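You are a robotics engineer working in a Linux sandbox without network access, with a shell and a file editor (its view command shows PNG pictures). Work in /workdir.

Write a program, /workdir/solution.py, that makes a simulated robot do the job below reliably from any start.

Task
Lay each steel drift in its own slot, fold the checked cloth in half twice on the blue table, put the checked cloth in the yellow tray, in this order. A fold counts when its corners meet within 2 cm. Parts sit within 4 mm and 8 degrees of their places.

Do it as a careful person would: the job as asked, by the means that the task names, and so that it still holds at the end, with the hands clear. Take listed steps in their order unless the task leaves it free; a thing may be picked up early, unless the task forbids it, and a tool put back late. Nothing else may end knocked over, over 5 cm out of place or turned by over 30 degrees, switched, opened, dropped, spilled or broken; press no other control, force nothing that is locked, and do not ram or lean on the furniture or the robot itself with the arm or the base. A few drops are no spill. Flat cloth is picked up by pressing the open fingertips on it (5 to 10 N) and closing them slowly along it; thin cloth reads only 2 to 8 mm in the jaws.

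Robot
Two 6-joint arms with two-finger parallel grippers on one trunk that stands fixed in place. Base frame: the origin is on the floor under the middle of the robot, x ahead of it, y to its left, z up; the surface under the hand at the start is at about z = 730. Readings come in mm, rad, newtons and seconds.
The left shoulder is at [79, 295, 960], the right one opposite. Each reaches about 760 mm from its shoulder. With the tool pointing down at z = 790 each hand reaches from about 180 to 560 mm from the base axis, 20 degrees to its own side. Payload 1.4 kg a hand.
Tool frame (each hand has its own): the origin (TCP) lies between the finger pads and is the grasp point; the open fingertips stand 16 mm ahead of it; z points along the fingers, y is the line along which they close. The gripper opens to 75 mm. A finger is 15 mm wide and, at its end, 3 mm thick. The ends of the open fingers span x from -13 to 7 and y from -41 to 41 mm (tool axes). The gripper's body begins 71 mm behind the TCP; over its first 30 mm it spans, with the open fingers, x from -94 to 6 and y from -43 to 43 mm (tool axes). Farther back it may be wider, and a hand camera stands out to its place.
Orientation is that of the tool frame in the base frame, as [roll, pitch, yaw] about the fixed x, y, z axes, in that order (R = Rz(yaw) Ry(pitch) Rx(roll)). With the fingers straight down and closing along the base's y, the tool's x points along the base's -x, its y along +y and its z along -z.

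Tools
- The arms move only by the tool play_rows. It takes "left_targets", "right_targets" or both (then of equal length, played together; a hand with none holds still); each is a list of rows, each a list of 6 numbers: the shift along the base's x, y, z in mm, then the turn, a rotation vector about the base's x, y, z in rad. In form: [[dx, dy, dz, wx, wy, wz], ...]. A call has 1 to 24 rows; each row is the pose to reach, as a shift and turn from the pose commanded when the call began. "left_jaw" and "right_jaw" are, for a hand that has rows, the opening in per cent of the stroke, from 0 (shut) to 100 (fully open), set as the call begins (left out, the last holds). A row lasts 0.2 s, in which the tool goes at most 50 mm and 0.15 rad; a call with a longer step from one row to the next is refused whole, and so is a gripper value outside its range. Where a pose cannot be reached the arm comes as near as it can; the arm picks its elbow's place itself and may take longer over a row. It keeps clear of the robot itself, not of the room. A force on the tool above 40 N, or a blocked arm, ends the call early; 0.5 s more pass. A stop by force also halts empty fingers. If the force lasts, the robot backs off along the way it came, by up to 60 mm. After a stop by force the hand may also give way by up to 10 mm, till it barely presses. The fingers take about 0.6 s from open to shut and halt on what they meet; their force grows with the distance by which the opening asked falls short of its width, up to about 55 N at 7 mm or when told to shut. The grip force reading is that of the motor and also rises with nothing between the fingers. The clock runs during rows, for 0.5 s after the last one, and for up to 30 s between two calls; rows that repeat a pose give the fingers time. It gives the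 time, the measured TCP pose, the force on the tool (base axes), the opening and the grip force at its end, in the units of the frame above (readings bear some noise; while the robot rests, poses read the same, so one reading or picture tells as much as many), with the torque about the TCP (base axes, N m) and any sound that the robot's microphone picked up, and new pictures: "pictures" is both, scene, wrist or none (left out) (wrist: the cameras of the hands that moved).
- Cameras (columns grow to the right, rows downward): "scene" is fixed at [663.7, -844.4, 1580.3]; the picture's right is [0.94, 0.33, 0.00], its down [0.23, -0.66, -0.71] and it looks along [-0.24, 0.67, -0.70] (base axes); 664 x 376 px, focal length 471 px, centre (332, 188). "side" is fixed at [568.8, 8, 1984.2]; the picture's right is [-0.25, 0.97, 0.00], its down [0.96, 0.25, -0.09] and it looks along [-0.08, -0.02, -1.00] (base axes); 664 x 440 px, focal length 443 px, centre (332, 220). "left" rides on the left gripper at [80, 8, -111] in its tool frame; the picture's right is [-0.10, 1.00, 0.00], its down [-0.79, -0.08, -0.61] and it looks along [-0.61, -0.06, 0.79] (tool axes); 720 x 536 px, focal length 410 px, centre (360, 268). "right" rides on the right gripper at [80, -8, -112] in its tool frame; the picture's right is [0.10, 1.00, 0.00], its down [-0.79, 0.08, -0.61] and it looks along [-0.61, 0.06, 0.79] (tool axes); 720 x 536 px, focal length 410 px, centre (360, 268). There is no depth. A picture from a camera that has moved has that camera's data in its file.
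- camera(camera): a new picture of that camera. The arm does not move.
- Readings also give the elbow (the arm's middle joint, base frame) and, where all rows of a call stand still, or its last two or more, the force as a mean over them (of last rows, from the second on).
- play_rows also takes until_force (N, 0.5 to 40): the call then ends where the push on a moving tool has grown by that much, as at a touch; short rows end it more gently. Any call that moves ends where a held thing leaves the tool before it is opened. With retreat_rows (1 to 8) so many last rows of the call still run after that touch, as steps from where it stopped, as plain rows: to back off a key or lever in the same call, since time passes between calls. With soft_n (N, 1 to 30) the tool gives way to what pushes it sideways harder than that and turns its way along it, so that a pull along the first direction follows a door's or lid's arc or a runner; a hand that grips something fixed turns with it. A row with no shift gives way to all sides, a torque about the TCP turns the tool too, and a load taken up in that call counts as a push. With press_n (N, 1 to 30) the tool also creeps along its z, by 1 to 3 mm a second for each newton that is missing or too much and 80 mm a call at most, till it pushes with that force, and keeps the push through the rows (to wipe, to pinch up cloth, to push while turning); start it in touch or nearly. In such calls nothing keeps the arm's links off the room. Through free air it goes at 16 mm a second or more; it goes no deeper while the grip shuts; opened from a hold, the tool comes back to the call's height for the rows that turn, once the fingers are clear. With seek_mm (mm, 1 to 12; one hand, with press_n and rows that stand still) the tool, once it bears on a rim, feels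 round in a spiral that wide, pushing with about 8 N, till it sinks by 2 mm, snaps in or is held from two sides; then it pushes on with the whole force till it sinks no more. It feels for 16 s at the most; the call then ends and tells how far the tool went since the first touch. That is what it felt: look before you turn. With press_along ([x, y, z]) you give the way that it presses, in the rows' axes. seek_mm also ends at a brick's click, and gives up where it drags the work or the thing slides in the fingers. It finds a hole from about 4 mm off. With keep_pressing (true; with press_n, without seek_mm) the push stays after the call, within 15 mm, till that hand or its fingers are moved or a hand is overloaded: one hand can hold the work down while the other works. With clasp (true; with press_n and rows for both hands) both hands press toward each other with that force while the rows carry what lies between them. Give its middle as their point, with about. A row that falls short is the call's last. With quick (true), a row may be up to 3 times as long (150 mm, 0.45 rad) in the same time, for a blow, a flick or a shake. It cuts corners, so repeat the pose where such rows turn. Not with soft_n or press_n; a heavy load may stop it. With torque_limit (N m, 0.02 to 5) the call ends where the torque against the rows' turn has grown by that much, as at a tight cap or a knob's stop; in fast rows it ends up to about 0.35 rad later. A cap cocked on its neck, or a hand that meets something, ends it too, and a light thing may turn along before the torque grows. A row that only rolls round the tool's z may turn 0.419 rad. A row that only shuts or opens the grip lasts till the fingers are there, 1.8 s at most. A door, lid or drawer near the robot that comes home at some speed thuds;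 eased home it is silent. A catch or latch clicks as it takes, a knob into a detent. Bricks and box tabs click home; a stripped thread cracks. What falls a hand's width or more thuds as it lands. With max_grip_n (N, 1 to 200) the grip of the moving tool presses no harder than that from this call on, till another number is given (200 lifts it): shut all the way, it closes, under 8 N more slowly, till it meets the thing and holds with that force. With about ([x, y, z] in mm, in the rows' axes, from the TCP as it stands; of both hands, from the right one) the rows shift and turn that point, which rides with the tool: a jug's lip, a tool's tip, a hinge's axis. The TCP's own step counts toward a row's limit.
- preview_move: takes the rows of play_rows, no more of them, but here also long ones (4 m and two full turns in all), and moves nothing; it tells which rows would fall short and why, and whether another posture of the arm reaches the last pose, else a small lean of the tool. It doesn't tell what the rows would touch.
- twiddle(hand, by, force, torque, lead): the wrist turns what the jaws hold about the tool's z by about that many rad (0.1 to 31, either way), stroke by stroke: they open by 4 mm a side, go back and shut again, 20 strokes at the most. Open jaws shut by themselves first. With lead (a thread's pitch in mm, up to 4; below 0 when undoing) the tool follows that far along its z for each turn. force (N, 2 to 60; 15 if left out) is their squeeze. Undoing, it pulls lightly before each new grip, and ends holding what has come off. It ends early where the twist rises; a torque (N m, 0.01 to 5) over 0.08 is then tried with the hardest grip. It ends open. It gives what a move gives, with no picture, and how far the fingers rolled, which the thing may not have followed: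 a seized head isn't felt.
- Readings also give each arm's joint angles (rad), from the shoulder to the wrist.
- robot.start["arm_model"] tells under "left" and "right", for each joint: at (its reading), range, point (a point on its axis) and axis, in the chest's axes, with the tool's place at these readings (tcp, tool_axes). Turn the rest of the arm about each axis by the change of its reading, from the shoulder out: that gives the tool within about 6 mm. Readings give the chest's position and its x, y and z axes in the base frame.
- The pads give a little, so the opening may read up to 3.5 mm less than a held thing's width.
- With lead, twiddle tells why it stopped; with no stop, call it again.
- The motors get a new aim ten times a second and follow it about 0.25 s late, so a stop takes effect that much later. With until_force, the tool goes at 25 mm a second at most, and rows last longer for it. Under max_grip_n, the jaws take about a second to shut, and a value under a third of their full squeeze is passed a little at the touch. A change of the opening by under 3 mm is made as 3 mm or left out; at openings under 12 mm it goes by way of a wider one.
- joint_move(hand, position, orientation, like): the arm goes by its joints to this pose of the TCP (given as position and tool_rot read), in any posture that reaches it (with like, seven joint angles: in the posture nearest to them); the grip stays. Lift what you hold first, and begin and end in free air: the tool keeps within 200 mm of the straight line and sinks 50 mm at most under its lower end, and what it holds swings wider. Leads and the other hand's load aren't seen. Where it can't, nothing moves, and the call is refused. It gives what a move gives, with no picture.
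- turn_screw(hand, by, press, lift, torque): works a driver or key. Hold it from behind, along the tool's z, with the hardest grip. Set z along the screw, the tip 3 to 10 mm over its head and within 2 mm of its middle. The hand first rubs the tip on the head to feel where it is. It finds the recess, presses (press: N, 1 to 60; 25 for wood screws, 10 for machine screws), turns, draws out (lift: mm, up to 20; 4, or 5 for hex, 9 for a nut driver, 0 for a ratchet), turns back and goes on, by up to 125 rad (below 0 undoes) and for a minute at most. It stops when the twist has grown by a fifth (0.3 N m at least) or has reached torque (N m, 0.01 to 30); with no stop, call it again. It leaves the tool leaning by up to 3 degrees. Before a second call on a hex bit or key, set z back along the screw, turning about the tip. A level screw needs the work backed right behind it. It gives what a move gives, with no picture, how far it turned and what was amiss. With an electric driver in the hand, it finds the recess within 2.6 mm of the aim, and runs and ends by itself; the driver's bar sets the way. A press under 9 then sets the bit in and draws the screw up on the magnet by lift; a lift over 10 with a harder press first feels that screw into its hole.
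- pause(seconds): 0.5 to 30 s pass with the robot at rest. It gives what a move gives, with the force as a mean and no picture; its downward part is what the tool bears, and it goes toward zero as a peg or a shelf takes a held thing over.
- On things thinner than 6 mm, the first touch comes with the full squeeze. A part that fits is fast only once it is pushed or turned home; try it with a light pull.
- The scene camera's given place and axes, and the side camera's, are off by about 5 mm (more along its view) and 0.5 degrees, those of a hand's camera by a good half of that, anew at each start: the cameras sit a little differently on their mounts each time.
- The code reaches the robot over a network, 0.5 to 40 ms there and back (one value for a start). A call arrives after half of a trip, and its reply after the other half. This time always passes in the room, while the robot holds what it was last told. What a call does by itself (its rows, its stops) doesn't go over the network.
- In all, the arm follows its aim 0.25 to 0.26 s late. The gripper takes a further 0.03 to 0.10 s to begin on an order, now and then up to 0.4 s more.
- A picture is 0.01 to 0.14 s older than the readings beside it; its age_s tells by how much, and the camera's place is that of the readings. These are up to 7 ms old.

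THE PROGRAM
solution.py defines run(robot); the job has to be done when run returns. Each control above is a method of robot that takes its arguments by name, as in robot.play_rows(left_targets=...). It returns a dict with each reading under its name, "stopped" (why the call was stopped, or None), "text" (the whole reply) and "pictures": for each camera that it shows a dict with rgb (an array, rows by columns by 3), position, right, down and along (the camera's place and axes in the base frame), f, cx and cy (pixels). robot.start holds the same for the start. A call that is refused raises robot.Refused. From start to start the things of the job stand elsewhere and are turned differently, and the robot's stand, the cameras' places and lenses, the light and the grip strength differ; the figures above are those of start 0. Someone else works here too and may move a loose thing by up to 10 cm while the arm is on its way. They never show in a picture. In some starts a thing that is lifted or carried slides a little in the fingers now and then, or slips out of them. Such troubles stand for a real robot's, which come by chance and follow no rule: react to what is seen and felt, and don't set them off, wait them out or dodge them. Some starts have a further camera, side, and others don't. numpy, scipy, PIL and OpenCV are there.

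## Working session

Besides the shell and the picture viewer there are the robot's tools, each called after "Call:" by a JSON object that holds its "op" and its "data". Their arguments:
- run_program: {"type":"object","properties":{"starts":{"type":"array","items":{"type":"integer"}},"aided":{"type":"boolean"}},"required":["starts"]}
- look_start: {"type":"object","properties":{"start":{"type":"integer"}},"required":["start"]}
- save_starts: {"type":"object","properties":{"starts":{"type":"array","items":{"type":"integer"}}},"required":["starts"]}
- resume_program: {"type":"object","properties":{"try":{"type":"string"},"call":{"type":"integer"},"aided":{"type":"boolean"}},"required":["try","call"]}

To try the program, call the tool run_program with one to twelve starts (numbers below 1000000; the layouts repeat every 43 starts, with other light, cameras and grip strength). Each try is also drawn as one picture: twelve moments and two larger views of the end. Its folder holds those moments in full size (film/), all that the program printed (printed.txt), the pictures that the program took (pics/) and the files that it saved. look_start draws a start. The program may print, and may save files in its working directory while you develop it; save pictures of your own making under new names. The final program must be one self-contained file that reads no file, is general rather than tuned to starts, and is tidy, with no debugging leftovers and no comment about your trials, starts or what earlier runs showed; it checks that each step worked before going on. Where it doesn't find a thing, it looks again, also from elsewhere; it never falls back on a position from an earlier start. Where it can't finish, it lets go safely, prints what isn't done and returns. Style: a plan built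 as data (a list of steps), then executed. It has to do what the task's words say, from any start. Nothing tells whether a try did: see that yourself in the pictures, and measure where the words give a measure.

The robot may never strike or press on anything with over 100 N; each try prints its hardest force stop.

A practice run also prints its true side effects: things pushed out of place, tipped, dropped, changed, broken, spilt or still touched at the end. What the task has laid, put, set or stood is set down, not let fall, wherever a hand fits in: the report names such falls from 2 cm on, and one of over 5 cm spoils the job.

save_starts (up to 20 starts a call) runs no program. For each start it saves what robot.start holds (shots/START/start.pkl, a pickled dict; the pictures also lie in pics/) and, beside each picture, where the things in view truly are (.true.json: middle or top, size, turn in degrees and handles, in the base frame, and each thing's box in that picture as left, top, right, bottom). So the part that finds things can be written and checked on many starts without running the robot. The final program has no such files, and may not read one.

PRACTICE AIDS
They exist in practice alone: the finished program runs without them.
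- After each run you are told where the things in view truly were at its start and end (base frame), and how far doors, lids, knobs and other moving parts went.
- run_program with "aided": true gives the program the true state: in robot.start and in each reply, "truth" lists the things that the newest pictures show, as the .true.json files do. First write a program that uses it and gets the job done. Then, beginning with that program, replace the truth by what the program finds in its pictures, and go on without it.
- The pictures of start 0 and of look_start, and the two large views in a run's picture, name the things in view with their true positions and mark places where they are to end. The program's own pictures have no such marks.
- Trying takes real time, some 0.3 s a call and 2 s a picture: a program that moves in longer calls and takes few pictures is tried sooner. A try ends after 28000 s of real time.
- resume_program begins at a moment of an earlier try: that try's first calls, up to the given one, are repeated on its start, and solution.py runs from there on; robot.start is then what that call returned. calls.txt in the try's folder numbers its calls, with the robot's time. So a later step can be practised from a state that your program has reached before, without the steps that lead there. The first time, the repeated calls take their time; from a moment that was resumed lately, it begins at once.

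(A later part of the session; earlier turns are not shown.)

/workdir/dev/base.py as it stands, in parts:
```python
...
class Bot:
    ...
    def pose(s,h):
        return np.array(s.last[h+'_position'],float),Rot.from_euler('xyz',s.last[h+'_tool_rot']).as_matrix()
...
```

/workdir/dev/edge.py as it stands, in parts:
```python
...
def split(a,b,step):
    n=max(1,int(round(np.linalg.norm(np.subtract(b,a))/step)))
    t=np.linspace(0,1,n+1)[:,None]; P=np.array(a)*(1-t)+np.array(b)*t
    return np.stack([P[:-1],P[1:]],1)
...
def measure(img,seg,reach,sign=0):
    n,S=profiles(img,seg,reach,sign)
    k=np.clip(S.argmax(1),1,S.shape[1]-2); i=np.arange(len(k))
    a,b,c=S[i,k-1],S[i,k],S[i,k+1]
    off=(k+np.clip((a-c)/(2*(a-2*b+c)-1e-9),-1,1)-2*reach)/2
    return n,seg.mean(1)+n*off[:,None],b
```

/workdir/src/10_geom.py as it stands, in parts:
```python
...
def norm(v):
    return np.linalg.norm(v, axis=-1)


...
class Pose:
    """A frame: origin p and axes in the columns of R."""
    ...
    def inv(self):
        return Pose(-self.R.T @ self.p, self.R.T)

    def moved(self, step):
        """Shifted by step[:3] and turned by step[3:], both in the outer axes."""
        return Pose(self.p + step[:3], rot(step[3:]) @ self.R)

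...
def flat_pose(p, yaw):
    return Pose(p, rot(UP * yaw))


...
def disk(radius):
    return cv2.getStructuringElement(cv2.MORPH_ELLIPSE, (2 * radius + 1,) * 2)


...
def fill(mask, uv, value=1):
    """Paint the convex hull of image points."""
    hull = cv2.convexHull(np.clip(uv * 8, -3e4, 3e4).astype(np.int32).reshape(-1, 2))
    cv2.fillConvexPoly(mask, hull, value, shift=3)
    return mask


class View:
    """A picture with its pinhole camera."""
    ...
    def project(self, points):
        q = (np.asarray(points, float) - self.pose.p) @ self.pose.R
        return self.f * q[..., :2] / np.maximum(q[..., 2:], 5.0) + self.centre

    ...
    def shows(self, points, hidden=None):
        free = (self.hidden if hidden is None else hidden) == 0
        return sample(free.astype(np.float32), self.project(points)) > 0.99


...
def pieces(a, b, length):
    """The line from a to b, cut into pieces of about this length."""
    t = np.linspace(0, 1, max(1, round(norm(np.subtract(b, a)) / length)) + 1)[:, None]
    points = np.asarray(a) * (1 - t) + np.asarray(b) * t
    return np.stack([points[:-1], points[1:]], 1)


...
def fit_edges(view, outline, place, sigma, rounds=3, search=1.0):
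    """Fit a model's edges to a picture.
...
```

View /workdir/dev/m1.png

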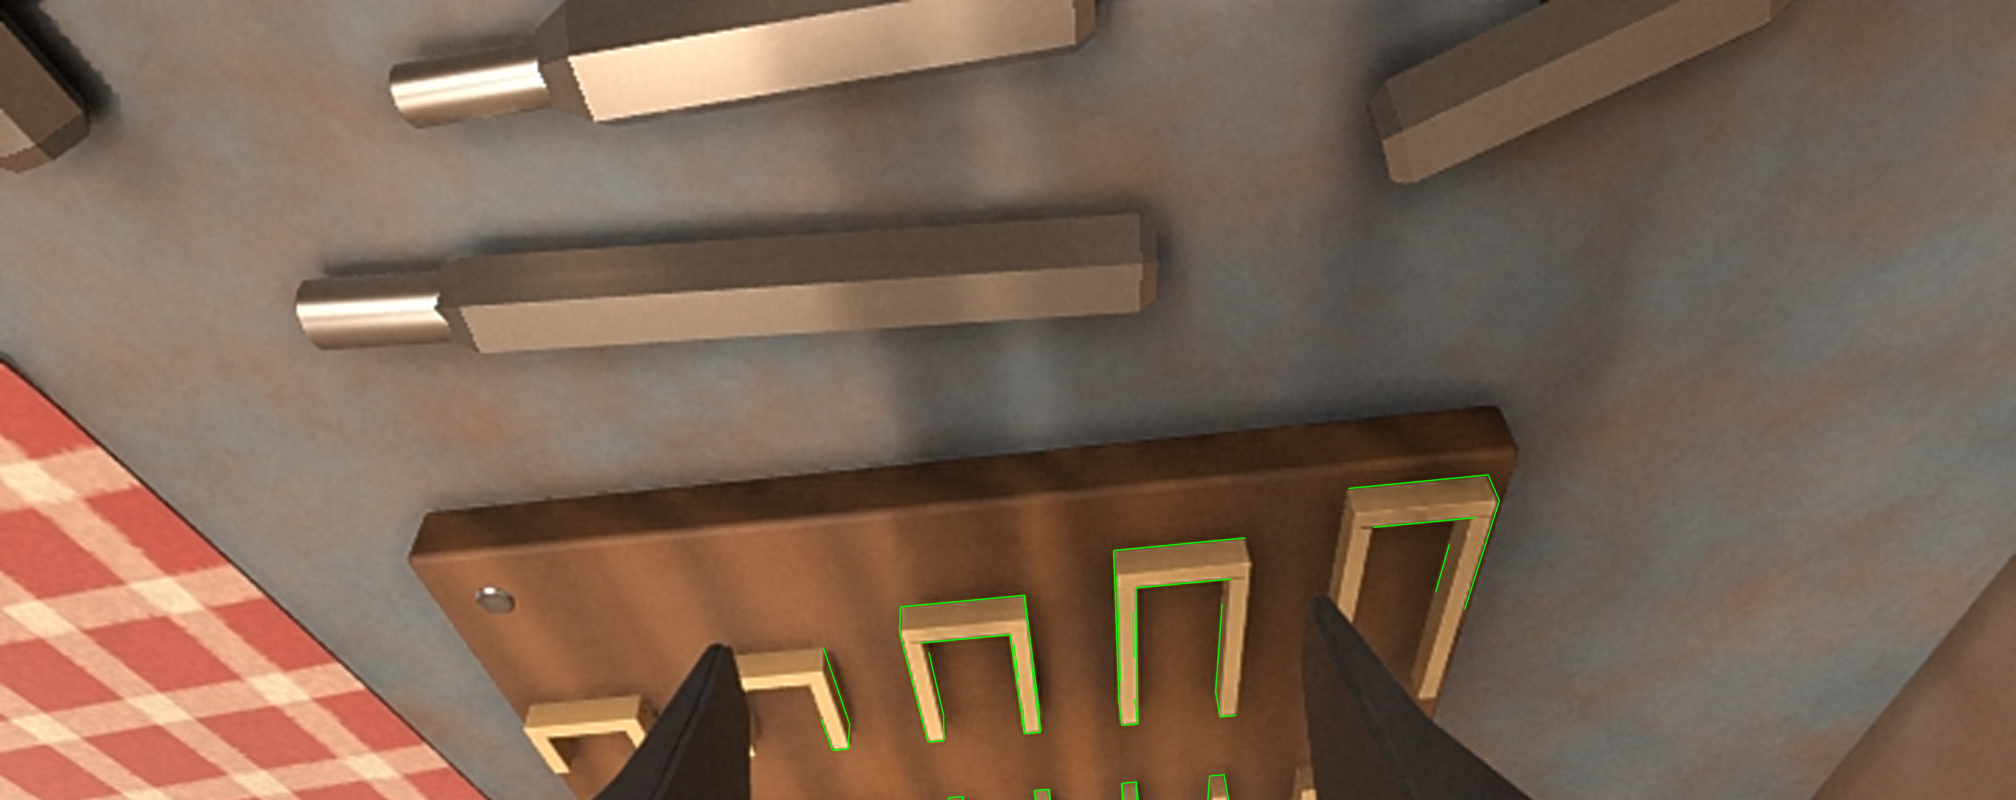

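```bash
cd /workdir; cat > dev/t10.py <<'E'
import sys,pickle,time; exec(open('src/10_geom.py').read())
sys.path.insert(0,'dev'); from edge import measure
np.set_printoptions(suppress=True,precision=2,linewidth=200)
LEN={'tiny':62,'stubby':84,'short':106,'medium':128,'long':150}
ANG=np.arange(6)*np.pi/3
def model(L,g,r,eye):
    R,c,s0,tp,s1,pin=g
    xs=[-L/2,-L/2+c,L/2-pin-tp,L/2-pin]; sc=[s0,1,1,s1]
    V=np.array([[[x,R*s*np.cos(a),R*s*np.sin(a)] for a in ANG] for x,s in zip(xs,sc)])
    Nn=np.cross(np.roll(V[:-1],-1,1)-V[:-1],V[1:]-V[:-1]); front=((eye-V[:-1])*Nn).sum(-1)>0
    front=np.vstack([[eye[0]<xs[0]]*6,front,[eye[0]>xs[3]]*6])
    E=[];vis=[]
    for k in range(6):
        for i in range(4): E.append([V[i,k],V[i,(k+1)%6]]); vis.append(front[i,k]|front[i+1,k])
        for i in range(3):
            p=pieces(V[i,k],V[i+1,k],(V[i+1,k,0]-V[i,k,0])/(round((L-35)/14) if i==1 else 1)); E+=list(p); vis+=[front[i+1,k]|front[i+1,k-1]]*len(p)
    a=np.arctan2(eye[2],eye[1])
    ring=lambda x,b: np.array([x,r*np.cos(a+b),r*np.sin(a+b)])
    for b in(-np.pi/2,np.pi/2): p=pieces(ring(xs[3]+3,b),ring(L/2,b),(pin-3)/2); E+=list(p); vis+=[True]*len(p)
    for k in range(8): E.append([ring(L/2,k*np.pi/4),ring(L/2,(k+1)*np.pi/4)]); vis.append(eye[0]>L/2 or k in(0,1,6,7))
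    return np.array(E),np.array(vis)
g=np.array([9.24,3,.8,8,.65,24]); rr=np.array([2,2.75,3.5,4.25,5.])
obs=[]
for run in ('runs/006_start26','runs/006_start1'):
  log=pickle.load(open(run+'/log.pkl','rb')); st,D=pickle.load(open(run+'/poses.pkl','rb'))
  T={t['name'].split()[0]:t for t in log[4][2]['truth'] if 'drift' in t['name']}
  for t in log[0][2]['truth']:
      if 'drift' in t['name']: T[t['name'].split()[0]]=t
  for d in D:
    if d['h']!='left' or d['i'] in(9,21): continue
    v=View(log[d['i']][2]['pictures']['left']); v.pose=Pose(d['tp'],d['tR'])
    for p in [np.array([[248,208],[280,240],[280,536],[0,536],[0,400],[50,400]]),np.array([[462,192],[448,215],[465,400],[700,420],[650,330]]),np.array([[0,395],[720,385],[720,536],[0,536]])]: fill(v.hidden,p)
    v.hidden=cv2.dilate(v.hidden,disk(8))
    for j,(n,L) in enumerate(LEN.items()):
        P0=flat_pose(T[n]['centre'],np.radians(T[n]['yaw']))
        if not v.shows(P0([[-L/2,0,0],[0,0,0],[L/2,0,0]])).all() or norm(P0.p-v.pose.p)>330: continue
        bp=lambda x: P0.moved(np.r_[x[0],x[1],0,0,0,x[2]])
        def ol(x):
            E,vis=model(L,g,rr[j],bp(x).inv()(v.pose.p)); E=E[vis]; return E,np.zeros(len(E))
        x,C,e,f=fit_edges(v,ol,lambda x,e:v.project(bp(x)(e)),[6,6,.04])
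        print(run[-2:],d['i'],n,x,len(e),f.mean().round(2))
        obs.append([v,j,L,bp(x)])
for it in range(5):
    Ms=[]
    for v,j,L,P in obs:
        E,vis=model(L,g,rr[j],P.inv()(v.pose.p)); s=v.project(P(E)); vis&=norm(s[:,1]-s[:,0])>3
        Ms.append((vis,)+measure(v.log,s[vis],3 if it<3 else 2))
    mv=lambda P,x: P.moved(np.r_[x[:3],0,0,x[3]])
    def f(p):
        Xx=p[11:].reshape(-1,4); r=[]
        for (v,j,L,P),x,(vis,n,q,s) in zip(obs,Xx,Ms):
            E,_=model(L,p[:6],p[6+j],P.inv()(v.pose.p)); r.append(((v.project(mv(P,x)(E[vis])).mean(1)-q)*n).sum(1)*np.clip(s/.2,0,1)*3)
        return np.concatenate(r+[Xx[:,2]/3])
    from scipy.sparse import lil_matrix
    p0=np.r_[g,rr,np.zeros(4*len(obs))]; Sp=lil_matrix((len(f(p0)),len(p0))); a=0
    for k,M in enumerate(Ms): Sp[a:a+len(M[1]),:11]=1; Sp[a:a+len(M[1]),11+4*k:15+4*k]=1; a+=len(M[1])
    for k in range(len(obs)): Sp[a+k,13+4*k]=1
    r=least_squares(f,p0,jac_sparsity=Sp,loss='cauchy',x_scale='jac',max_nfev=12); p=r.x; g=p[:6]; rr=p[6:11]
    for o,x in zip(obs,p[11:].reshape(-1,4)): o[3]=mv(o[3],x)
    print(g,rr,np.median(abs(r.fun))/3,np.mean([o[3].p[2] for o in obs]))
ims=[]
for j in range(5):
  for v,_,L,P in sorted([o for o in obs if o[1]==j],key=lambda o:norm(o[3].p-o[0].pose.p))[:2]:
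    E,vis=model(L,g,rr[j],P.inv()(v.pose.p)); s=v.project(P(E[vis])); c=s.mean((0,1)); k=min(5,560/np.ptp(s[...,1]),380/np.ptp(s[...,0])) if 0 else 380/max(np.ptp(s[...,0]),np.ptp(s[...,1])*.6)
    A=np.array([[k,0,200-k*c[0]],[0,k,330-k*c[1]]]); im=cv2.warpAffine(v.rgb,A,(400,660),flags=cv2.INTER_CUBIC)
    for a,b in s@A[:,:2].T+A[:,2]: cv2.line(im,tuple((a*16).astype(int)),tuple((b*16).astype(int)),(0,255,0),1,cv2.LINE_AA,4)
    ims.append(im)
cv2.imwrite('dev/m1.png',np.vstack([np.hstack(ims[::2]),np.hstack(ims[1::2])])[:,:,::-1])
E
time python3 dev/t10.py | tail -40
```

```text
26 8 long [4.51 0.64 0.  ] 60 0.58
26 11 short [ 4.42  0.4  -0.  ] 45 0.56
26 11 medium [3.86 1.02 0.  ] 63 0.6
26 13 stubby [ 3.51 -0.17  0.  ] 47 0.58
26 14 tiny [ 3.94  1.16 -0.01] 41 0.69
26 14 short [4.6 0.1 0. ] 53 0.63
26 14 long [4.43 0.31 0.  ] 61 0.58
26 15 tiny [ 3.96  1.39 -0.01] 43 0.63
26 15 short [4.5  1.31 0.01] 53 0.57
26 15 long [4.4  0.01 0.  ] 65 0.56
26 16 stubby [ 3.56 -0.17 -0.  ] 42 0.62
26 17 stubby [ 3.69 -0.18 -0.01] 47 0.57
26 17 short [ 4.46  0.17 -0.  ] 48 0.6
26 17 medium [3.75 1.12 0.  ] 57 0.54
26 19 long [4.74 0.71 0.01] 61 0.68
26 20 short [ 4.59 -0.03 -0.  ] 48 0.66
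26 22 stubby [ 3.55 -0.12 -0.01] 47 0.55
26 23 long [4.43 0.55 0.  ] 46 0.6
t1 7 stubby [ 1.64 -1.94 -0.  ] 51 0.58
t1 7 short [ 1.47 -2.49 -0.  ] 49 0.6
t1 8 tiny [ 1.12 -1.38  0.01] 43 0.65
t1 10 stubby [ 1.84 -2.54 -0.01] 47 0.54
t1 11 medium [ 1.28 -1.65  0.  ] 61 0.68
t1 13 stubby [ 1.76 -2.38  0.01] 44 0.53
t1 14 tiny [ 1.48 -1.48 -0.  ] 43 0.61
t1 14 stubby [ 2.14 -2.46 -0.02] 45 0.57
t1 14 short [ 1.59 -2.77  0.  ] 53 0.57
t1 15 stubby [ 1.76 -2.48 -0.01] 47 0.58
t1 15 short [ 1.46 -2.92  0.  ] 53 0.56
t1 17 short [ 1.57 -2.69 -0.  ] 49 0.57
t1 19 stubby [ 2.06 -1.47 -0.01] 49 0.63
t1 20 tiny [ 1.18 -1.48  0.01] 41 0.65
t1 20 stubby [ 1.58 -2.38  0.01] 44 0.59
t1 22 long [ 2.27 -3.82 -0.  ] 63 0.5
t1 23 stubby [ 1.62 -2.3  -0.  ] 34 0.55
[ 9.05  3.    0.75  6.17  0.65 24.12] [1.81 1.88 2.64 5.06 5.35] 0.19940762394915948 738.0062748373159
[ 9.05  3.    0.75  5.97  0.64 24.18] [1.69 1.65 1.94 5.12 5.51] 0.19274746027991463 737.9913923763314
[ 9.05  2.99  0.75  5.93  0.64 24.23] [1.57 1.65 1.88 5.11 5.65] 0.18934648867665968 737.9607026653241
[ 9.04  2.98  0.75  5.92  0.64 24.24] [1.3  1.67 1.9  5.12 5.71] 0.1613127380416299 737.9615513488143
[ 9.04  2.98  0.76  5.9   0.65 24.26] [1.16 1.66 1.9  5.11 5.73] 0.16148596469264714 737.9403450432432
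real	0m38.969s
user	0m39.749s
sys	0m0.277s
```

View /workdir/dev/m1.png

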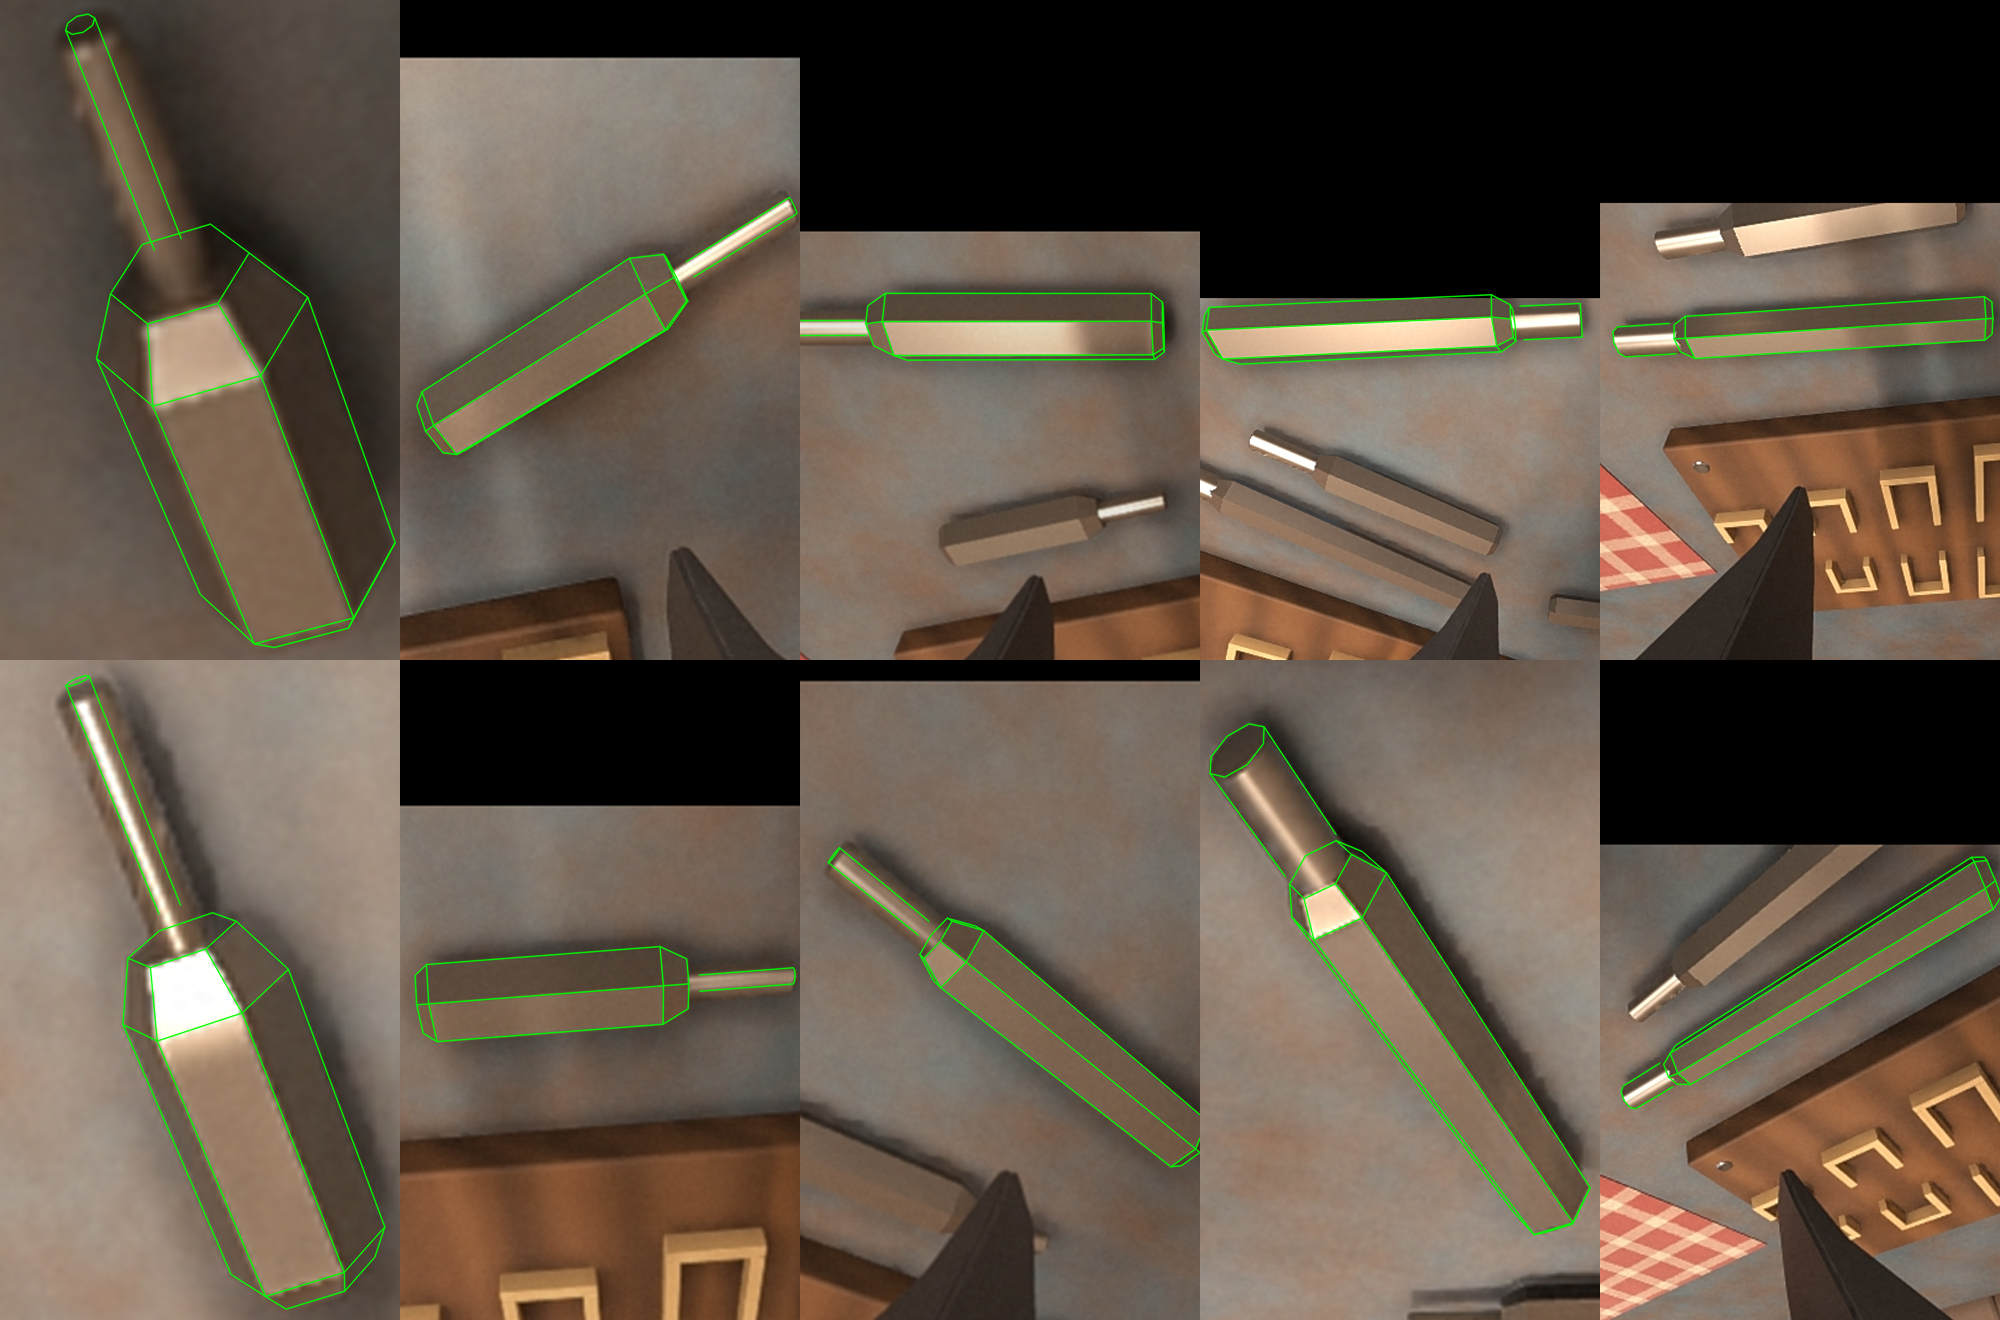

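```bash
cd /workdir; ls -la . dev src runs; cat src/10_geom.py
```

```text
.:
total 40
drwxr-xr-x  8 agent agent 4096 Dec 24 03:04 .
drwxr-xr-x 22 root  root  4096 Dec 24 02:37 ..
drwxr-xr-x  2 agent agent 4096 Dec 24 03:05 dev
drwxr-xr-x  2 agent agent 4096 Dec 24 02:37 pics
drwxr-xr-x  7 agent agent 4096 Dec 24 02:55 runs
drwxr-xr-x 62 agent agent 4096 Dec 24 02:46 shots
-rw-r--r--  1 agent agent 4766 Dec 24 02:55 solution.py
drwxr-xr-x  2 agent agent 4096 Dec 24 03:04 src
drwxr-xr-x  3 agent agent 4096 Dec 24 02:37 start0

dev:
total 2388
drwxr-xr-x 2 agent agent    4096 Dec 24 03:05 .
drwxr-xr-x 8 agent agent    4096 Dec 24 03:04 ..
-rw-r--r-- 1 agent agent    3942 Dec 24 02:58 a.txt
-rw-r--r-- 1 agent agent    3908 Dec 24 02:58 b.txt
-rw-r--r-- 1 agent agent    1464 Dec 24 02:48 base.py
-rw-r--r-- 1 agent agent    3886 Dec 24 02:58 c.txt
-rw-r--r-- 1 agent agent    1223 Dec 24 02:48 e1.py
-rw-r--r-- 1 agent agent    1217 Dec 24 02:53 e2.py
-rw-r--r-- 1 agent agent    1843 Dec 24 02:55 e3.py
-rw-r--r-- 1 agent agent    1327 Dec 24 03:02 edge.py
-rw-r--r-- 1 agent agent    1459 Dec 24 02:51 kin.py
-rw-r--r-- 1 agent agent     955 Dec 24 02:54 lm.py
-rw-r--r-- 1 agent agent 2276734 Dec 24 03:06 m1.png
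-rw-r--r-- 1 agent agent     438 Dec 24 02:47 mont.py
-rw-r--r-- 1 agent agent    2442 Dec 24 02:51 reg.py
-rw-r--r-- 1 agent agent     639 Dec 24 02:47 summ.py
-rw-r--r-- 1 agent agent   51543 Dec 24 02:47 summ.txt
-rw-r--r-- 1 agent agent     787 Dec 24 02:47 summ2.py
-rw-r--r-- 1 agent agent     665 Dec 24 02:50 t1.py
-rw-r--r-- 1 agent agent    4341 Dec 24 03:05 t10.py
-rw-r--r-- 1 agent agent     912 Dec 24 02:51 t2.py
-rw-r--r-- 1 agent agent    1550 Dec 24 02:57 t3.py
-rw-r--r-- 1 agent agent     658 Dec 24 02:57 t4.py
-rw-r--r-- 1 agent agent    1554 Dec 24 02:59 t5.py
-rw-r--r-- 1 agent agent    1038 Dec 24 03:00 t6.py
-rw-r--r-- 1 agent agent     717 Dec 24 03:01 t7.py
-rw-r--r-- 1 agent agent    2878 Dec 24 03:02 t8.py
-rw-r--r-- 1 agent agent    3510 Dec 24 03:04 t9.py
-rw-r--r-- 1 agent agent    1179 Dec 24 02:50 vis.py

runs:
total 28
drwxr-xr-x 7 agent agent 4096 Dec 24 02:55 .
drwxr-xr-x 8 agent agent 4096 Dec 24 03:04 ..
drwxr-xr-x 4 agent agent 4096 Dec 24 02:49 004_start0
drwxr-xr-x 4 agent agent 4096 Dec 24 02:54 005_start26
drwxr-xr-x 4 agent agent 4096 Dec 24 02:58 006_start1
drwxr-xr-x 4 agent agent 4096 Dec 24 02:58 006_start26
drwxr-xr-x 4 agent agent 4096 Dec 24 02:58 006_start6

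src:
total 20
drwxr-xr-x 2 agent agent 4096 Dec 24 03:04 .
drwxr-xr-x 8 agent agent 4096 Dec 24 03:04 ..
-rw-r--r-- 1 agent agent 8322 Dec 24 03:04 10_geom.py
import copy

import cv2
import numpy as np
from scipy.ndimage import gaussian_filter1d
from scipy.optimize import least_squares
from scipy.spatial.transform import Rotation

TABLE = 730.0
UP = np.array([0.0, 0.0, 1.0])


class Trouble(Exception):
    """A step cannot be finished."""


# ---------------------------------------------------------------- geometry

def rot(vector):
    return cv2.Rodrigues(np.asarray(vector, float))[0]


def rotvec(matrix):
    return Rotation.from_matrix(matrix).as_rotvec()


def norm(v):
    return np.linalg.norm(v, axis=-1)


def unit(v):
    return np.asarray(v, float) / (norm(v)[..., None] + 1e-12)


def heading(v):
    return np.arctan2(v[1], v[0])


def wrap(angle, period=2 * np.pi):
    return (angle + period / 2) % period - period / 2


def at(xy, z):
    return np.array([xy[0], xy[1], z], float)


class Pose:
    """A frame: origin p and axes in the columns of R."""

    def __init__(self, p, R):
        self.p, self.R = np.array(p, float), np.array(R, float)

    def __call__(self, points):
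        return np.asarray(points, float) @ self.R.T + self.p

    def __mul__(self, other):
        return Pose(self(other.p), self.R @ other.R)

    def inv(self):
        return Pose(-self.R.T @ self.p, self.R.T)

    def moved(self, step):
        """Shifted by step[:3] and turned by step[3:], both in the outer axes."""
        return Pose(self.p + step[:3], rot(step[3:]) @ self.R)

    def shifted(self, shift):
        return Pose(self.p + shift, self.R)

    def step_to(self, other):
        return np.r_[other.p - self.p, rotvec(other.R @ self.R.T)]

    @property
    def yaw(self):
        return heading(self.R[:, 0])


def flat_pose(p, yaw):
    return Pose(p, rot(UP * yaw))


# ---------------------------------------------------------------- pictures

def blur(image, sigma):
    return cv2.GaussianBlur(image, (0, 0), sigma)


def masked_blur(image, weight, sigma):
    return blur(image * weight, sigma) / (blur(weight, sigma) + 1e-4)


def disk(radius):
    return cv2.getStructuringElement(cv2.MORPH_ELLIPSE, (2 * radius + 1,) * 2)


def sample(image, uv, border=cv2.BORDER_CONSTANT):
    uv = np.asarray(uv, np.float32)
    out = cv2.remap(image, uv.reshape(len(uv), -1, 2), None, cv2.INTER_LINEAR, borderMode=border)
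    return out.reshape(uv.shape[:-1] + image.shape[2:])


def fill(mask, uv, value=1):
    """Paint the convex hull of image points."""
    hull = cv2.convexHull(np.clip(uv * 8, -3e4, 3e4).astype(np.int32).reshape(-1, 2))
    cv2.fillConvexPoly(mask, hull, value, shift=3)
    return mask


class View:
    """A picture with its pinhole camera."""

    def __init__(self, picture):
        u, _, vt = np.linalg.svd(np.array([picture[k] for k in ("right", "down", "along")], float).T)
        self.pose = Pose(picture["position"], u @ vt)
        self.f = picture["f"]
        self.centre = np.array([picture["cx"], picture["cy"]]) - 0.5
        self.rgb = np.asarray(picture["rgb"])[..., :3]
        self.log = np.log(blur(self.rgb.astype(np.float32), 0.7) + 8)
        self.hidden = self.blank()

    def blank(self):
        return np.zeros(self.rgb.shape[:2], np.uint8)

    def seen_from(self, pose):
        view = copy.copy(self)
        view.pose = pose
        return view

    def project(self, points):
        q = (np.asarray(points, float) - self.pose.p) @ self.pose.R
        return self.f * q[..., :2] / np.maximum(q[..., 2:], 5.0) + self.centre

    def hit(self, uv, z):
        """Where the rays through these pixels meet the level plane at height z."""
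        uv = np.asarray(uv, float)
        ray = np.concatenate([(uv - self.centre) / self.f, np.ones(uv.shape[:-1] + (1,))], -1) @ self.pose.R.T
        return self.pose.p + ray * (z - self.pose.p[2]) / np.minimum(ray[..., 2:], -1e-3)

    def shows(self, points, hidden=None):
        free = (self.hidden if hidden is None else hidden) == 0
        return sample(free.astype(np.float32), self.project(points)) > 0.99


# ---------------------------------------------------------------- fitting models to edges

def pieces(a, b, length):
    """The line from a to b, cut into pieces of about this length."""
    t = np.linspace(0, 1, max(1, round(norm(np.subtract(b, a)) / length)) + 1)[:, None]
    points = np.asarray(a) * (1 - t) + np.asarray(b) * t
    return np.stack([points[:-1], points[1:]], 1)


def normals(segments):
    along = unit(segments[:, 1] - segments[:, 0])
    return np.c_[-along[:, 1], along[:, 0]]


def edge_strength(view, segments, polarity, reach):
    """Contrast (0 to 1) across each segment, at half-pixel offsets along its normal."""
    offsets = np.arange(-2 * reach - 2, 2 * reach + 3) / 2
    t = np.linspace(0.1, 0.9, 7)[None, :, None]
    line = segments[:, None, 0] * (1 - t) + segments[:, None, 1] * t
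    uv = line[:, :, None] + offsets[None, None, :, None] * normals(segments)[:, None, None]
    profile = sample(view.log, uv, cv2.BORDER_REPLICATE).mean(1)
    slope = profile[:, 4:] - profile[:, :-4]
    contrast = np.sqrt((slope ** 2).mean(2))
    contrast[slope.mean(2) * polarity[:, None] < 0] = 0
    return contrast / (contrast + 0.08)


def fit_edges(view, outline, place, sigma, rounds=3, search=1.0):
    """Fit a model's edges to a picture.

    outline(x) gives the visible edge pieces and their polarity, place(x, pieces) their pixels;
    x starts at zero with standard deviations sigma. Returns x, its covariance, and the pieces
    with the contrast found on each.
    """
    rng = np.random.default_rng(0)
    sigma = np.asarray(sigma, float)
    x = np.zeros(len(sigma))
    for turn in range(rounds + 1):
        edges, polarity = outline(x * sigma)
        if len(edges) < 4:
            return x * sigma, np.diag(sigma ** 2), edges, np.zeros(len(edges))
        segments = place(x * sigma, edges)
        n = normals(segments)
        jac = np.stack([((place((x + 0.01 * e) * sigma, edges) - segments).mean(1) * n).sum(1) / 0.01
                        for e in np.eye(len(x))], 1)
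        spread = search * 0.35 ** turn if turn < rounds else 0.0
        width = spread * np.median(norm(jac))
        reach = int(np.clip(3 * spread * np.percentile(norm(jac), 90), 4, 60))
        strength = edge_strength(view, segments, polarity, reach)
        weight = np.clip(norm(segments[:, 1] - segments[:, 0]) / 14, 0, 1.5)
        rows = np.arange(len(edges))

        def index(offset):
            return np.clip(np.rint(2 * (offset + reach)).astype(int), 0, 4 * reach)

        step, cloud = np.zeros(len(x)), np.eye(len(x)) * spread ** 2
        for k in range(9 if width > 0.5 else 0):
            soft = gaussian_filter1d(strength ** 2, max(1.0, 0.5 * width * 0.7 ** k), axis=1)
            trials = step + rng.standard_normal((500 if k else 3000, len(x))) @ np.linalg.cholesky(cloud).T
            trials[0] = step
            score = soft[rows, index(trials @ jac.T)] @ weight - 0.1 * ((x + trials) ** 2).sum(1)
            best = trials[np.argsort(-score)[:25]]
            step = best[0]
            cloud = 1.3 * (best - step).T @ (best - step) / 25 + 1e-9 * np.eye(len(x))
        offsets = np.arange(-2 * reach, 2 * reach + 1) / 2
        for window in (1.5, 1.2, 1.0, 1.0):
            near = np.exp(-0.5 * ((offsets - (jac @ step)[:, None]) / window) ** 2)
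            contrast = 0.08 * strength / (1 - strength)
            peak = np.clip((contrast * near).argmax(1), 1, 4 * reach - 1)
            for _ in range(2):
                peak = np.clip(peak + np.sign(contrast[rows, peak + 1] - contrast[rows, peak - 1]).astype(int)
                               * (contrast[rows, peak] < np.maximum(contrast[rows, peak + 1], contrast[rows, peak - 1])),
                               1, 4 * reach - 1)
            a, b, c = (contrast[rows, peak + i] for i in (-1, 0, 1))
            target = offsets[peak] + 0.5 * np.clip((c - a) / (2 * np.maximum(2 * b - a - c, 1e-6)), -1, 1)
            trust = 8 * weight * strength[rows, peak] ** 2 / (1 + ((target - jac @ step) / window) ** 2) ** 2
            information = jac.T @ (jac * trust[:, None]) + np.eye(len(x))
            step = np.linalg.solve(information, jac.T @ (trust * target) - x)
        x = x + step
    found = strength[rows, index(jac @ step)]
    return x * sigma, np.linalg.inv(information) * np.outer(sigma, sigma), edges, found
```

```bash
cd /workdir; cat dev/base.py dev/kin.py dev/e3.py dev/reg.py dev/vis.py
```

```text
import numpy as np, pickle, time, cv2
from scipy.spatial.transform import Rotation as Rot
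def rv(v): return Rot.from_rotvec(v).as_matrix()
def logr(R): return Rot.from_matrix(R).as_rotvec()
DOWN=np.diag([-1.,1,-1])
def tool(yaw=0,tilt=0,side=0):
    return Rot.from_euler('z',yaw,degrees=True).as_matrix()@Rot.from_euler('y',-tilt,degrees=True).as_matrix()@Rot.from_euler('x',side,degrees=True).as_matrix()@DOWN
class Bot:
    def __init__(s,robot):
        s.r=robot; s.last=robot.start; s.log=[('start',{},robot.start)]
    def call(s,name,**k):
        t=time.time()
        out=getattr(s.r,name)(**k)
        s.last={**s.last,**out}; s.log.append((name,k,out))
        if out.get('stopped'): print('STOP',name,out['stopped'])
        return out
    def pose(s,h):
        return np.array(s.last[h+'_position'],float),Rot.from_euler('xyz',s.last[h+'_tool_rot']).as_matrix()
    def move(s,goals,step=40,hold=0,**k):
        d={}
        n=1
        for h,(p,R) in goals.items():
            p0,R0=s.pose(h)
            d[h]=np.r_[np.array(p,float)-p0,logr(R@R0.T)]
            n=max(n,int(np.ceil(np.linalg.norm(d[h][:3])/step)),int(np.ceil(np.linalg.norm(d[h][3:])/0.14)))
        return s.rel(d,n,hold,**k)
    def rel(s,d,n,hold=0,**k):
        rows={h+'_targets':[(np.array(v,float)*min(1,(i+1)/n)).tolist() for i in range(n+hold)] for h,v in d.items()}
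        return s.call('play_rows',**rows,**k)
    def save(s): pickle.dump(s.log,open('log.pkl','wb'))
import numpy as np
from scipy.spatial.transform import Rotation as Rot
def rv(v): return Rot.from_rotvec(v).as_matrix()
def logr(R): return Rot.from_matrix(R).as_rotvec()
J=[0,1,3,4,5,6]
class Kin:
    def __init__(s,start,h):
        m=start['arm_model'][h]
        C=np.array(start['chest axes'],float).T; c=np.array(start['chest position'],float)
        s.at=np.array(m['at'])[J]; s.lim=np.array(m['range'])[J]
        s.pt=np.array(m['point'])[J]@C.T+c; s.ax=np.array(m['axis'])[J]@C.T; s.ax/=np.linalg.norm(s.ax,axis=1)[:,None]
        s.p=C@np.array(m['tcp'])+c; u,_,v=np.linalg.svd(C@np.array(m['tool_axes']).T); s.R=u@v
    def fk(s,q,jac=False):
        R=np.eye(3); t=np.zeros(3); P=[];A=[]
        for i in range(6):
            P.append(R@s.pt[i]+t); A.append(R@s.ax[i])
            Ri=rv(s.ax[i]*(q[i]-s.at[i]))
            t=t+R@(s.pt[i]-Ri@s.pt[i]); R=R@Ri
        p=R@s.p+t
        if jac: return p,R@s.R,np.vstack([np.cross(A,p-np.array(P)).T,np.array(A).T])
        return p,R@s.R
    def ik(s,p,R,q=None,n=40,lim=True):
        q=(s.at if q is None else q).copy(); W=np.array([1,1,1,200,200,200.])
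        for _ in range(n):
            a,B,Jm=s.fk(q,True); e=np.r_[p-a,logr(R@B.T)]*W
            if np.linalg.norm(e)<1e-3: break
            Jw=Jm*W[:,None]
            d=np.linalg.solve(Jw.T@Jw+np.eye(6)*20,Jw.T@e)
            q=q+d*min(1,0.4/np.abs(d).max())
            if lim: q=np.clip(q,*s.lim.T)
        return q,np.linalg.norm(e)
def run(robot):
    b=Bot(robot)
    rng=np.random.default_rng(1)
    K={h:Kin(robot.start,h) for h in('left','right')}
    cmd={h:b.pose(h) for h in K}
    cm=[]
    def go(h,p,R,pic=True,hold=0,**k):
        p=np.array(p,float); p0,R0=cmd[h]
        d=np.r_[p-p0,logr(R@R0.T)]
        n=max(1,int(np.ceil(np.linalg.norm(d[:3])/40)),int(np.ceil(np.linalg.norm(d[3:])/0.14)))
        o=b.rel({h:d},n,hold,pictures='wrist' if pic else 'none',**k); cmd[h]=(p,R)
        o['cmd']=(h,p,R)
        if 'reach' in o['text']: print('REACH',len(b.log)-1)
    def ok(h,p,R):
        p0,R0=cmd[h]; q=np.array(b.last[h+'_joint angles'])[J]
        if np.linalg.norm(logr(R@R0.T))>2.5: return False
        for t in np.linspace(0.1,1,10):
            q,e=K[h].ik(p0+t*(p-p0),rv(t*logr(R@R0.T))@R0,q)
            if e>1 or (q-K[h].lim[:,0]).min()<0.1 or (K[h].lim[:,1]-q).min()<0.1 or q[2]<0.35: return False
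        return True
    go('left',[280,380,950],tool(0,0),False); go('right',[280,-380,950],tool(0,0),False)
    b.call('camera',camera='scene'); b.call('camera',camera='side')
    for h,ys,N in(('left',(120,380),18),('right',(-300,-20),12)):
        n=0
        while n<N:
            p=np.array([rng.uniform(300,640),rng.uniform(*ys),rng.uniform(805,900)])
            R=tool(rng.uniform(-90,90)*(rng.random()<0.7),rng.uniform(0,30))
            if ok(h,p,R): go(h,p,R,hold=n%2*2); n+=1
        if h=='left':
            go(h,[450,250,850],tool(0,20))
            go(h,[600,250,800],tool(0,25))
            for w in (100,70,40,22,0): go(h,[600,250,800],tool(0,25),hold=4,left_jaw=w)
            for ax in range(3):
                for s in list(range(2,17,2))+list(range(14,-1,-2)):
                    p=np.array([600,250,800.]); p[ax]+=s
                    go(h,p,tool(0,25),False)
            go(h,[280,380,950],tool(0,0),False)
    b.save()
from vis import *
TABLE=730.
RES=2.; X0,X1,Y0,Y1=150,950,-620,640
G=grid(X0,X1,Y0,Y1,RES,TABLE)
def blur(a,s): return cv2.GaussianBlur(a,(0,0),s)
def mblur(a,w,s): return blur(a*w,s)/(blur(w,s)+1e-4)
def disk(r): return cv2.getStructuringElement(cv2.MORPH_ELLIPSE,(2*r+1,2*r+1))
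def layers(c,hand=None,s=1.0):
    f=blur(c.rgb.astype(np.float32),s)+2
    ch=np.log(f[...,0]/f[...,2]); lum=np.log(f.mean(2))
    ok=np.ones(ch.shape,np.uint8)
    if hand:
        P=[np.array([[248,208],[275,240],[275,536],[0,536],[0,400],[50,400]]),np.array([[462,192],[448,215],[465,400],[700,420],[650,330]]),np.array([[0,395],[720,385],[720,536],[0,536]])]
        if hand=='right': P=[np.c_[720-p[:,0],p[:,1]] for p in P]
        for p in P: cv2.fillPoly(ok,[p],0)
        ok=cv2.erode(ok,disk(6))
    g=np.hypot(cv2.Sobel(blur(lum,1.),cv2.CV_32F,1,0),cv2.Sobel(blur(lum,1.),cv2.CV_32F,0,1))/8
    bad=((g>0.04)|(ch>0.62)).astype(np.uint8)
    ok&=1-cv2.dilate(cv2.morphologyEx(bad,cv2.MORPH_CLOSE,disk(9 if hand else 3)),disk(3 if hand else 1))
    return ch,ok.astype(np.float32)
def warp(c,ch,ok,Gs):
    q=(Gs-c.p)@c.R; uv=(c.f*q[...,:2]/np.maximum(q[...,2:],1)+c.c).astype(np.float32)
    a=cv2.remap(ch,uv,None,cv2.INTER_LINEAR); w=cv2.remap(ok,uv,None,cv2.INTER_LINEAR)
    d=Gs-c.p; r=np.linalg.norm(d,axis=-1)
    return a,((w>0.9)&(-d[...,2]/r>0.3)).astype(np.float32),r
def register(c,ch,ok,ref,rw,scales=(8,8,8,4,4,4,2,2,1.2,1.2,1.2),prior=(30,30,30,.1,.1,.1),verbose=False):
    x=np.zeros(6); c0=c; Pm=np.diag(1/np.array(prior)**2)
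    for s in scales:
        a,w,r=warp(c,ch,ok,G); w*=rw
        bp=lambda v: mblur(v,w,s)-mblur(v,w,s*5)
        A,B=bp(a),bp(ref)
        sel=w>0; st=max(1,int(s)); sub=np.zeros_like(sel); sub[::st,::st]=True; sel&=sub
        if sel.sum()<20: return c,0,None
        gain=np.median(np.abs(B[sel]))/np.median(np.abs(A[sel])); A=A*gain
        e=A-B; en=mblur(e*e,w,s*2)[sel]; sig=np.median(en); wt=1/(1+(en/sig/2)**2)
        M=(mblur(a,w,s)*gain+mblur(ref,w,s))/2; gx,gy=np.gradient(M,RES)
        d=G[sel]-c.p; g=np.stack([gx[sel],gy[sel]],1); g3=np.c_[g,-(g*d[:,:2]).sum(1)/d[:,2]]
        Jm=np.c_[g3,np.cross(d,g3)]
        k=wt/sig/(4*np.pi*(s/st)**2)
        H=Jm.T@(Jm*k[:,None])+Pm; dx=np.linalg.solve(H,Jm.T@(e[sel]*k)-Pm@x)
        x=x+dx; c=c0.moved(x)
        ncc=np.corrcoef(A[sel],B[sel])[0,1]
        if verbose: print(s,dx.round(3),ncc)
    return c,ncc,np.sqrt(np.diag(np.linalg.inv(H)))
import numpy as np, cv2, pickle
from scipy.spatial.transform import Rotation as Rot
def rv(v): return Rot.from_rotvec(v).as_matrix()
def logr(R): return Rot.from_matrix(R).as_rotvec()
class Cam:
    def __init__(s,p):
        s.p=np.array(p['position'],float); R=np.array([p['right'],p['down'],p['along']],float).T
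        u,_,v=np.linalg.svd(R); s.R=u@v; s.f=p['f']; s.c=np.array([p['cx'],p['cy']])-0.5; s.rgb=p['rgb']
    def proj(s,X):
        q=(np.asarray(X,float)-s.p)@s.R
        return s.f*q[...,:2]/np.maximum(q[...,2:],1e-3)+s.c
    def ray(s,uv):
        uv=np.asarray(uv,float); return np.concatenate([(uv-s.c)/s.f,np.ones(uv.shape[:-1]+(1,))],-1)@s.R.T
    def hit(s,uv,z):
        d=s.ray(uv); return s.p+d*((z-s.p[2])/d[...,2:])
    def moved(s,x):
        import copy
        c=copy.copy(s); c.p=s.p+x[:3]; c.R=rv(x[3:])@s.R; return c
def grid(x0,x1,y0,y1,res,z):
    X,Y=np.meshgrid(np.arange(x0,x1,res),np.arange(y0,y1,res),indexing='ij')
    return np.dstack([X,Y,np.full_like(X,z,dtype=float)])
def ortho(c,G,img=None,interp=cv2.INTER_LINEAR):
    uv=c.proj(G).astype(np.float32)
    return cv2.remap(c.rgb if img is None else img,uv[...,0],uv[...,1],interp)
```

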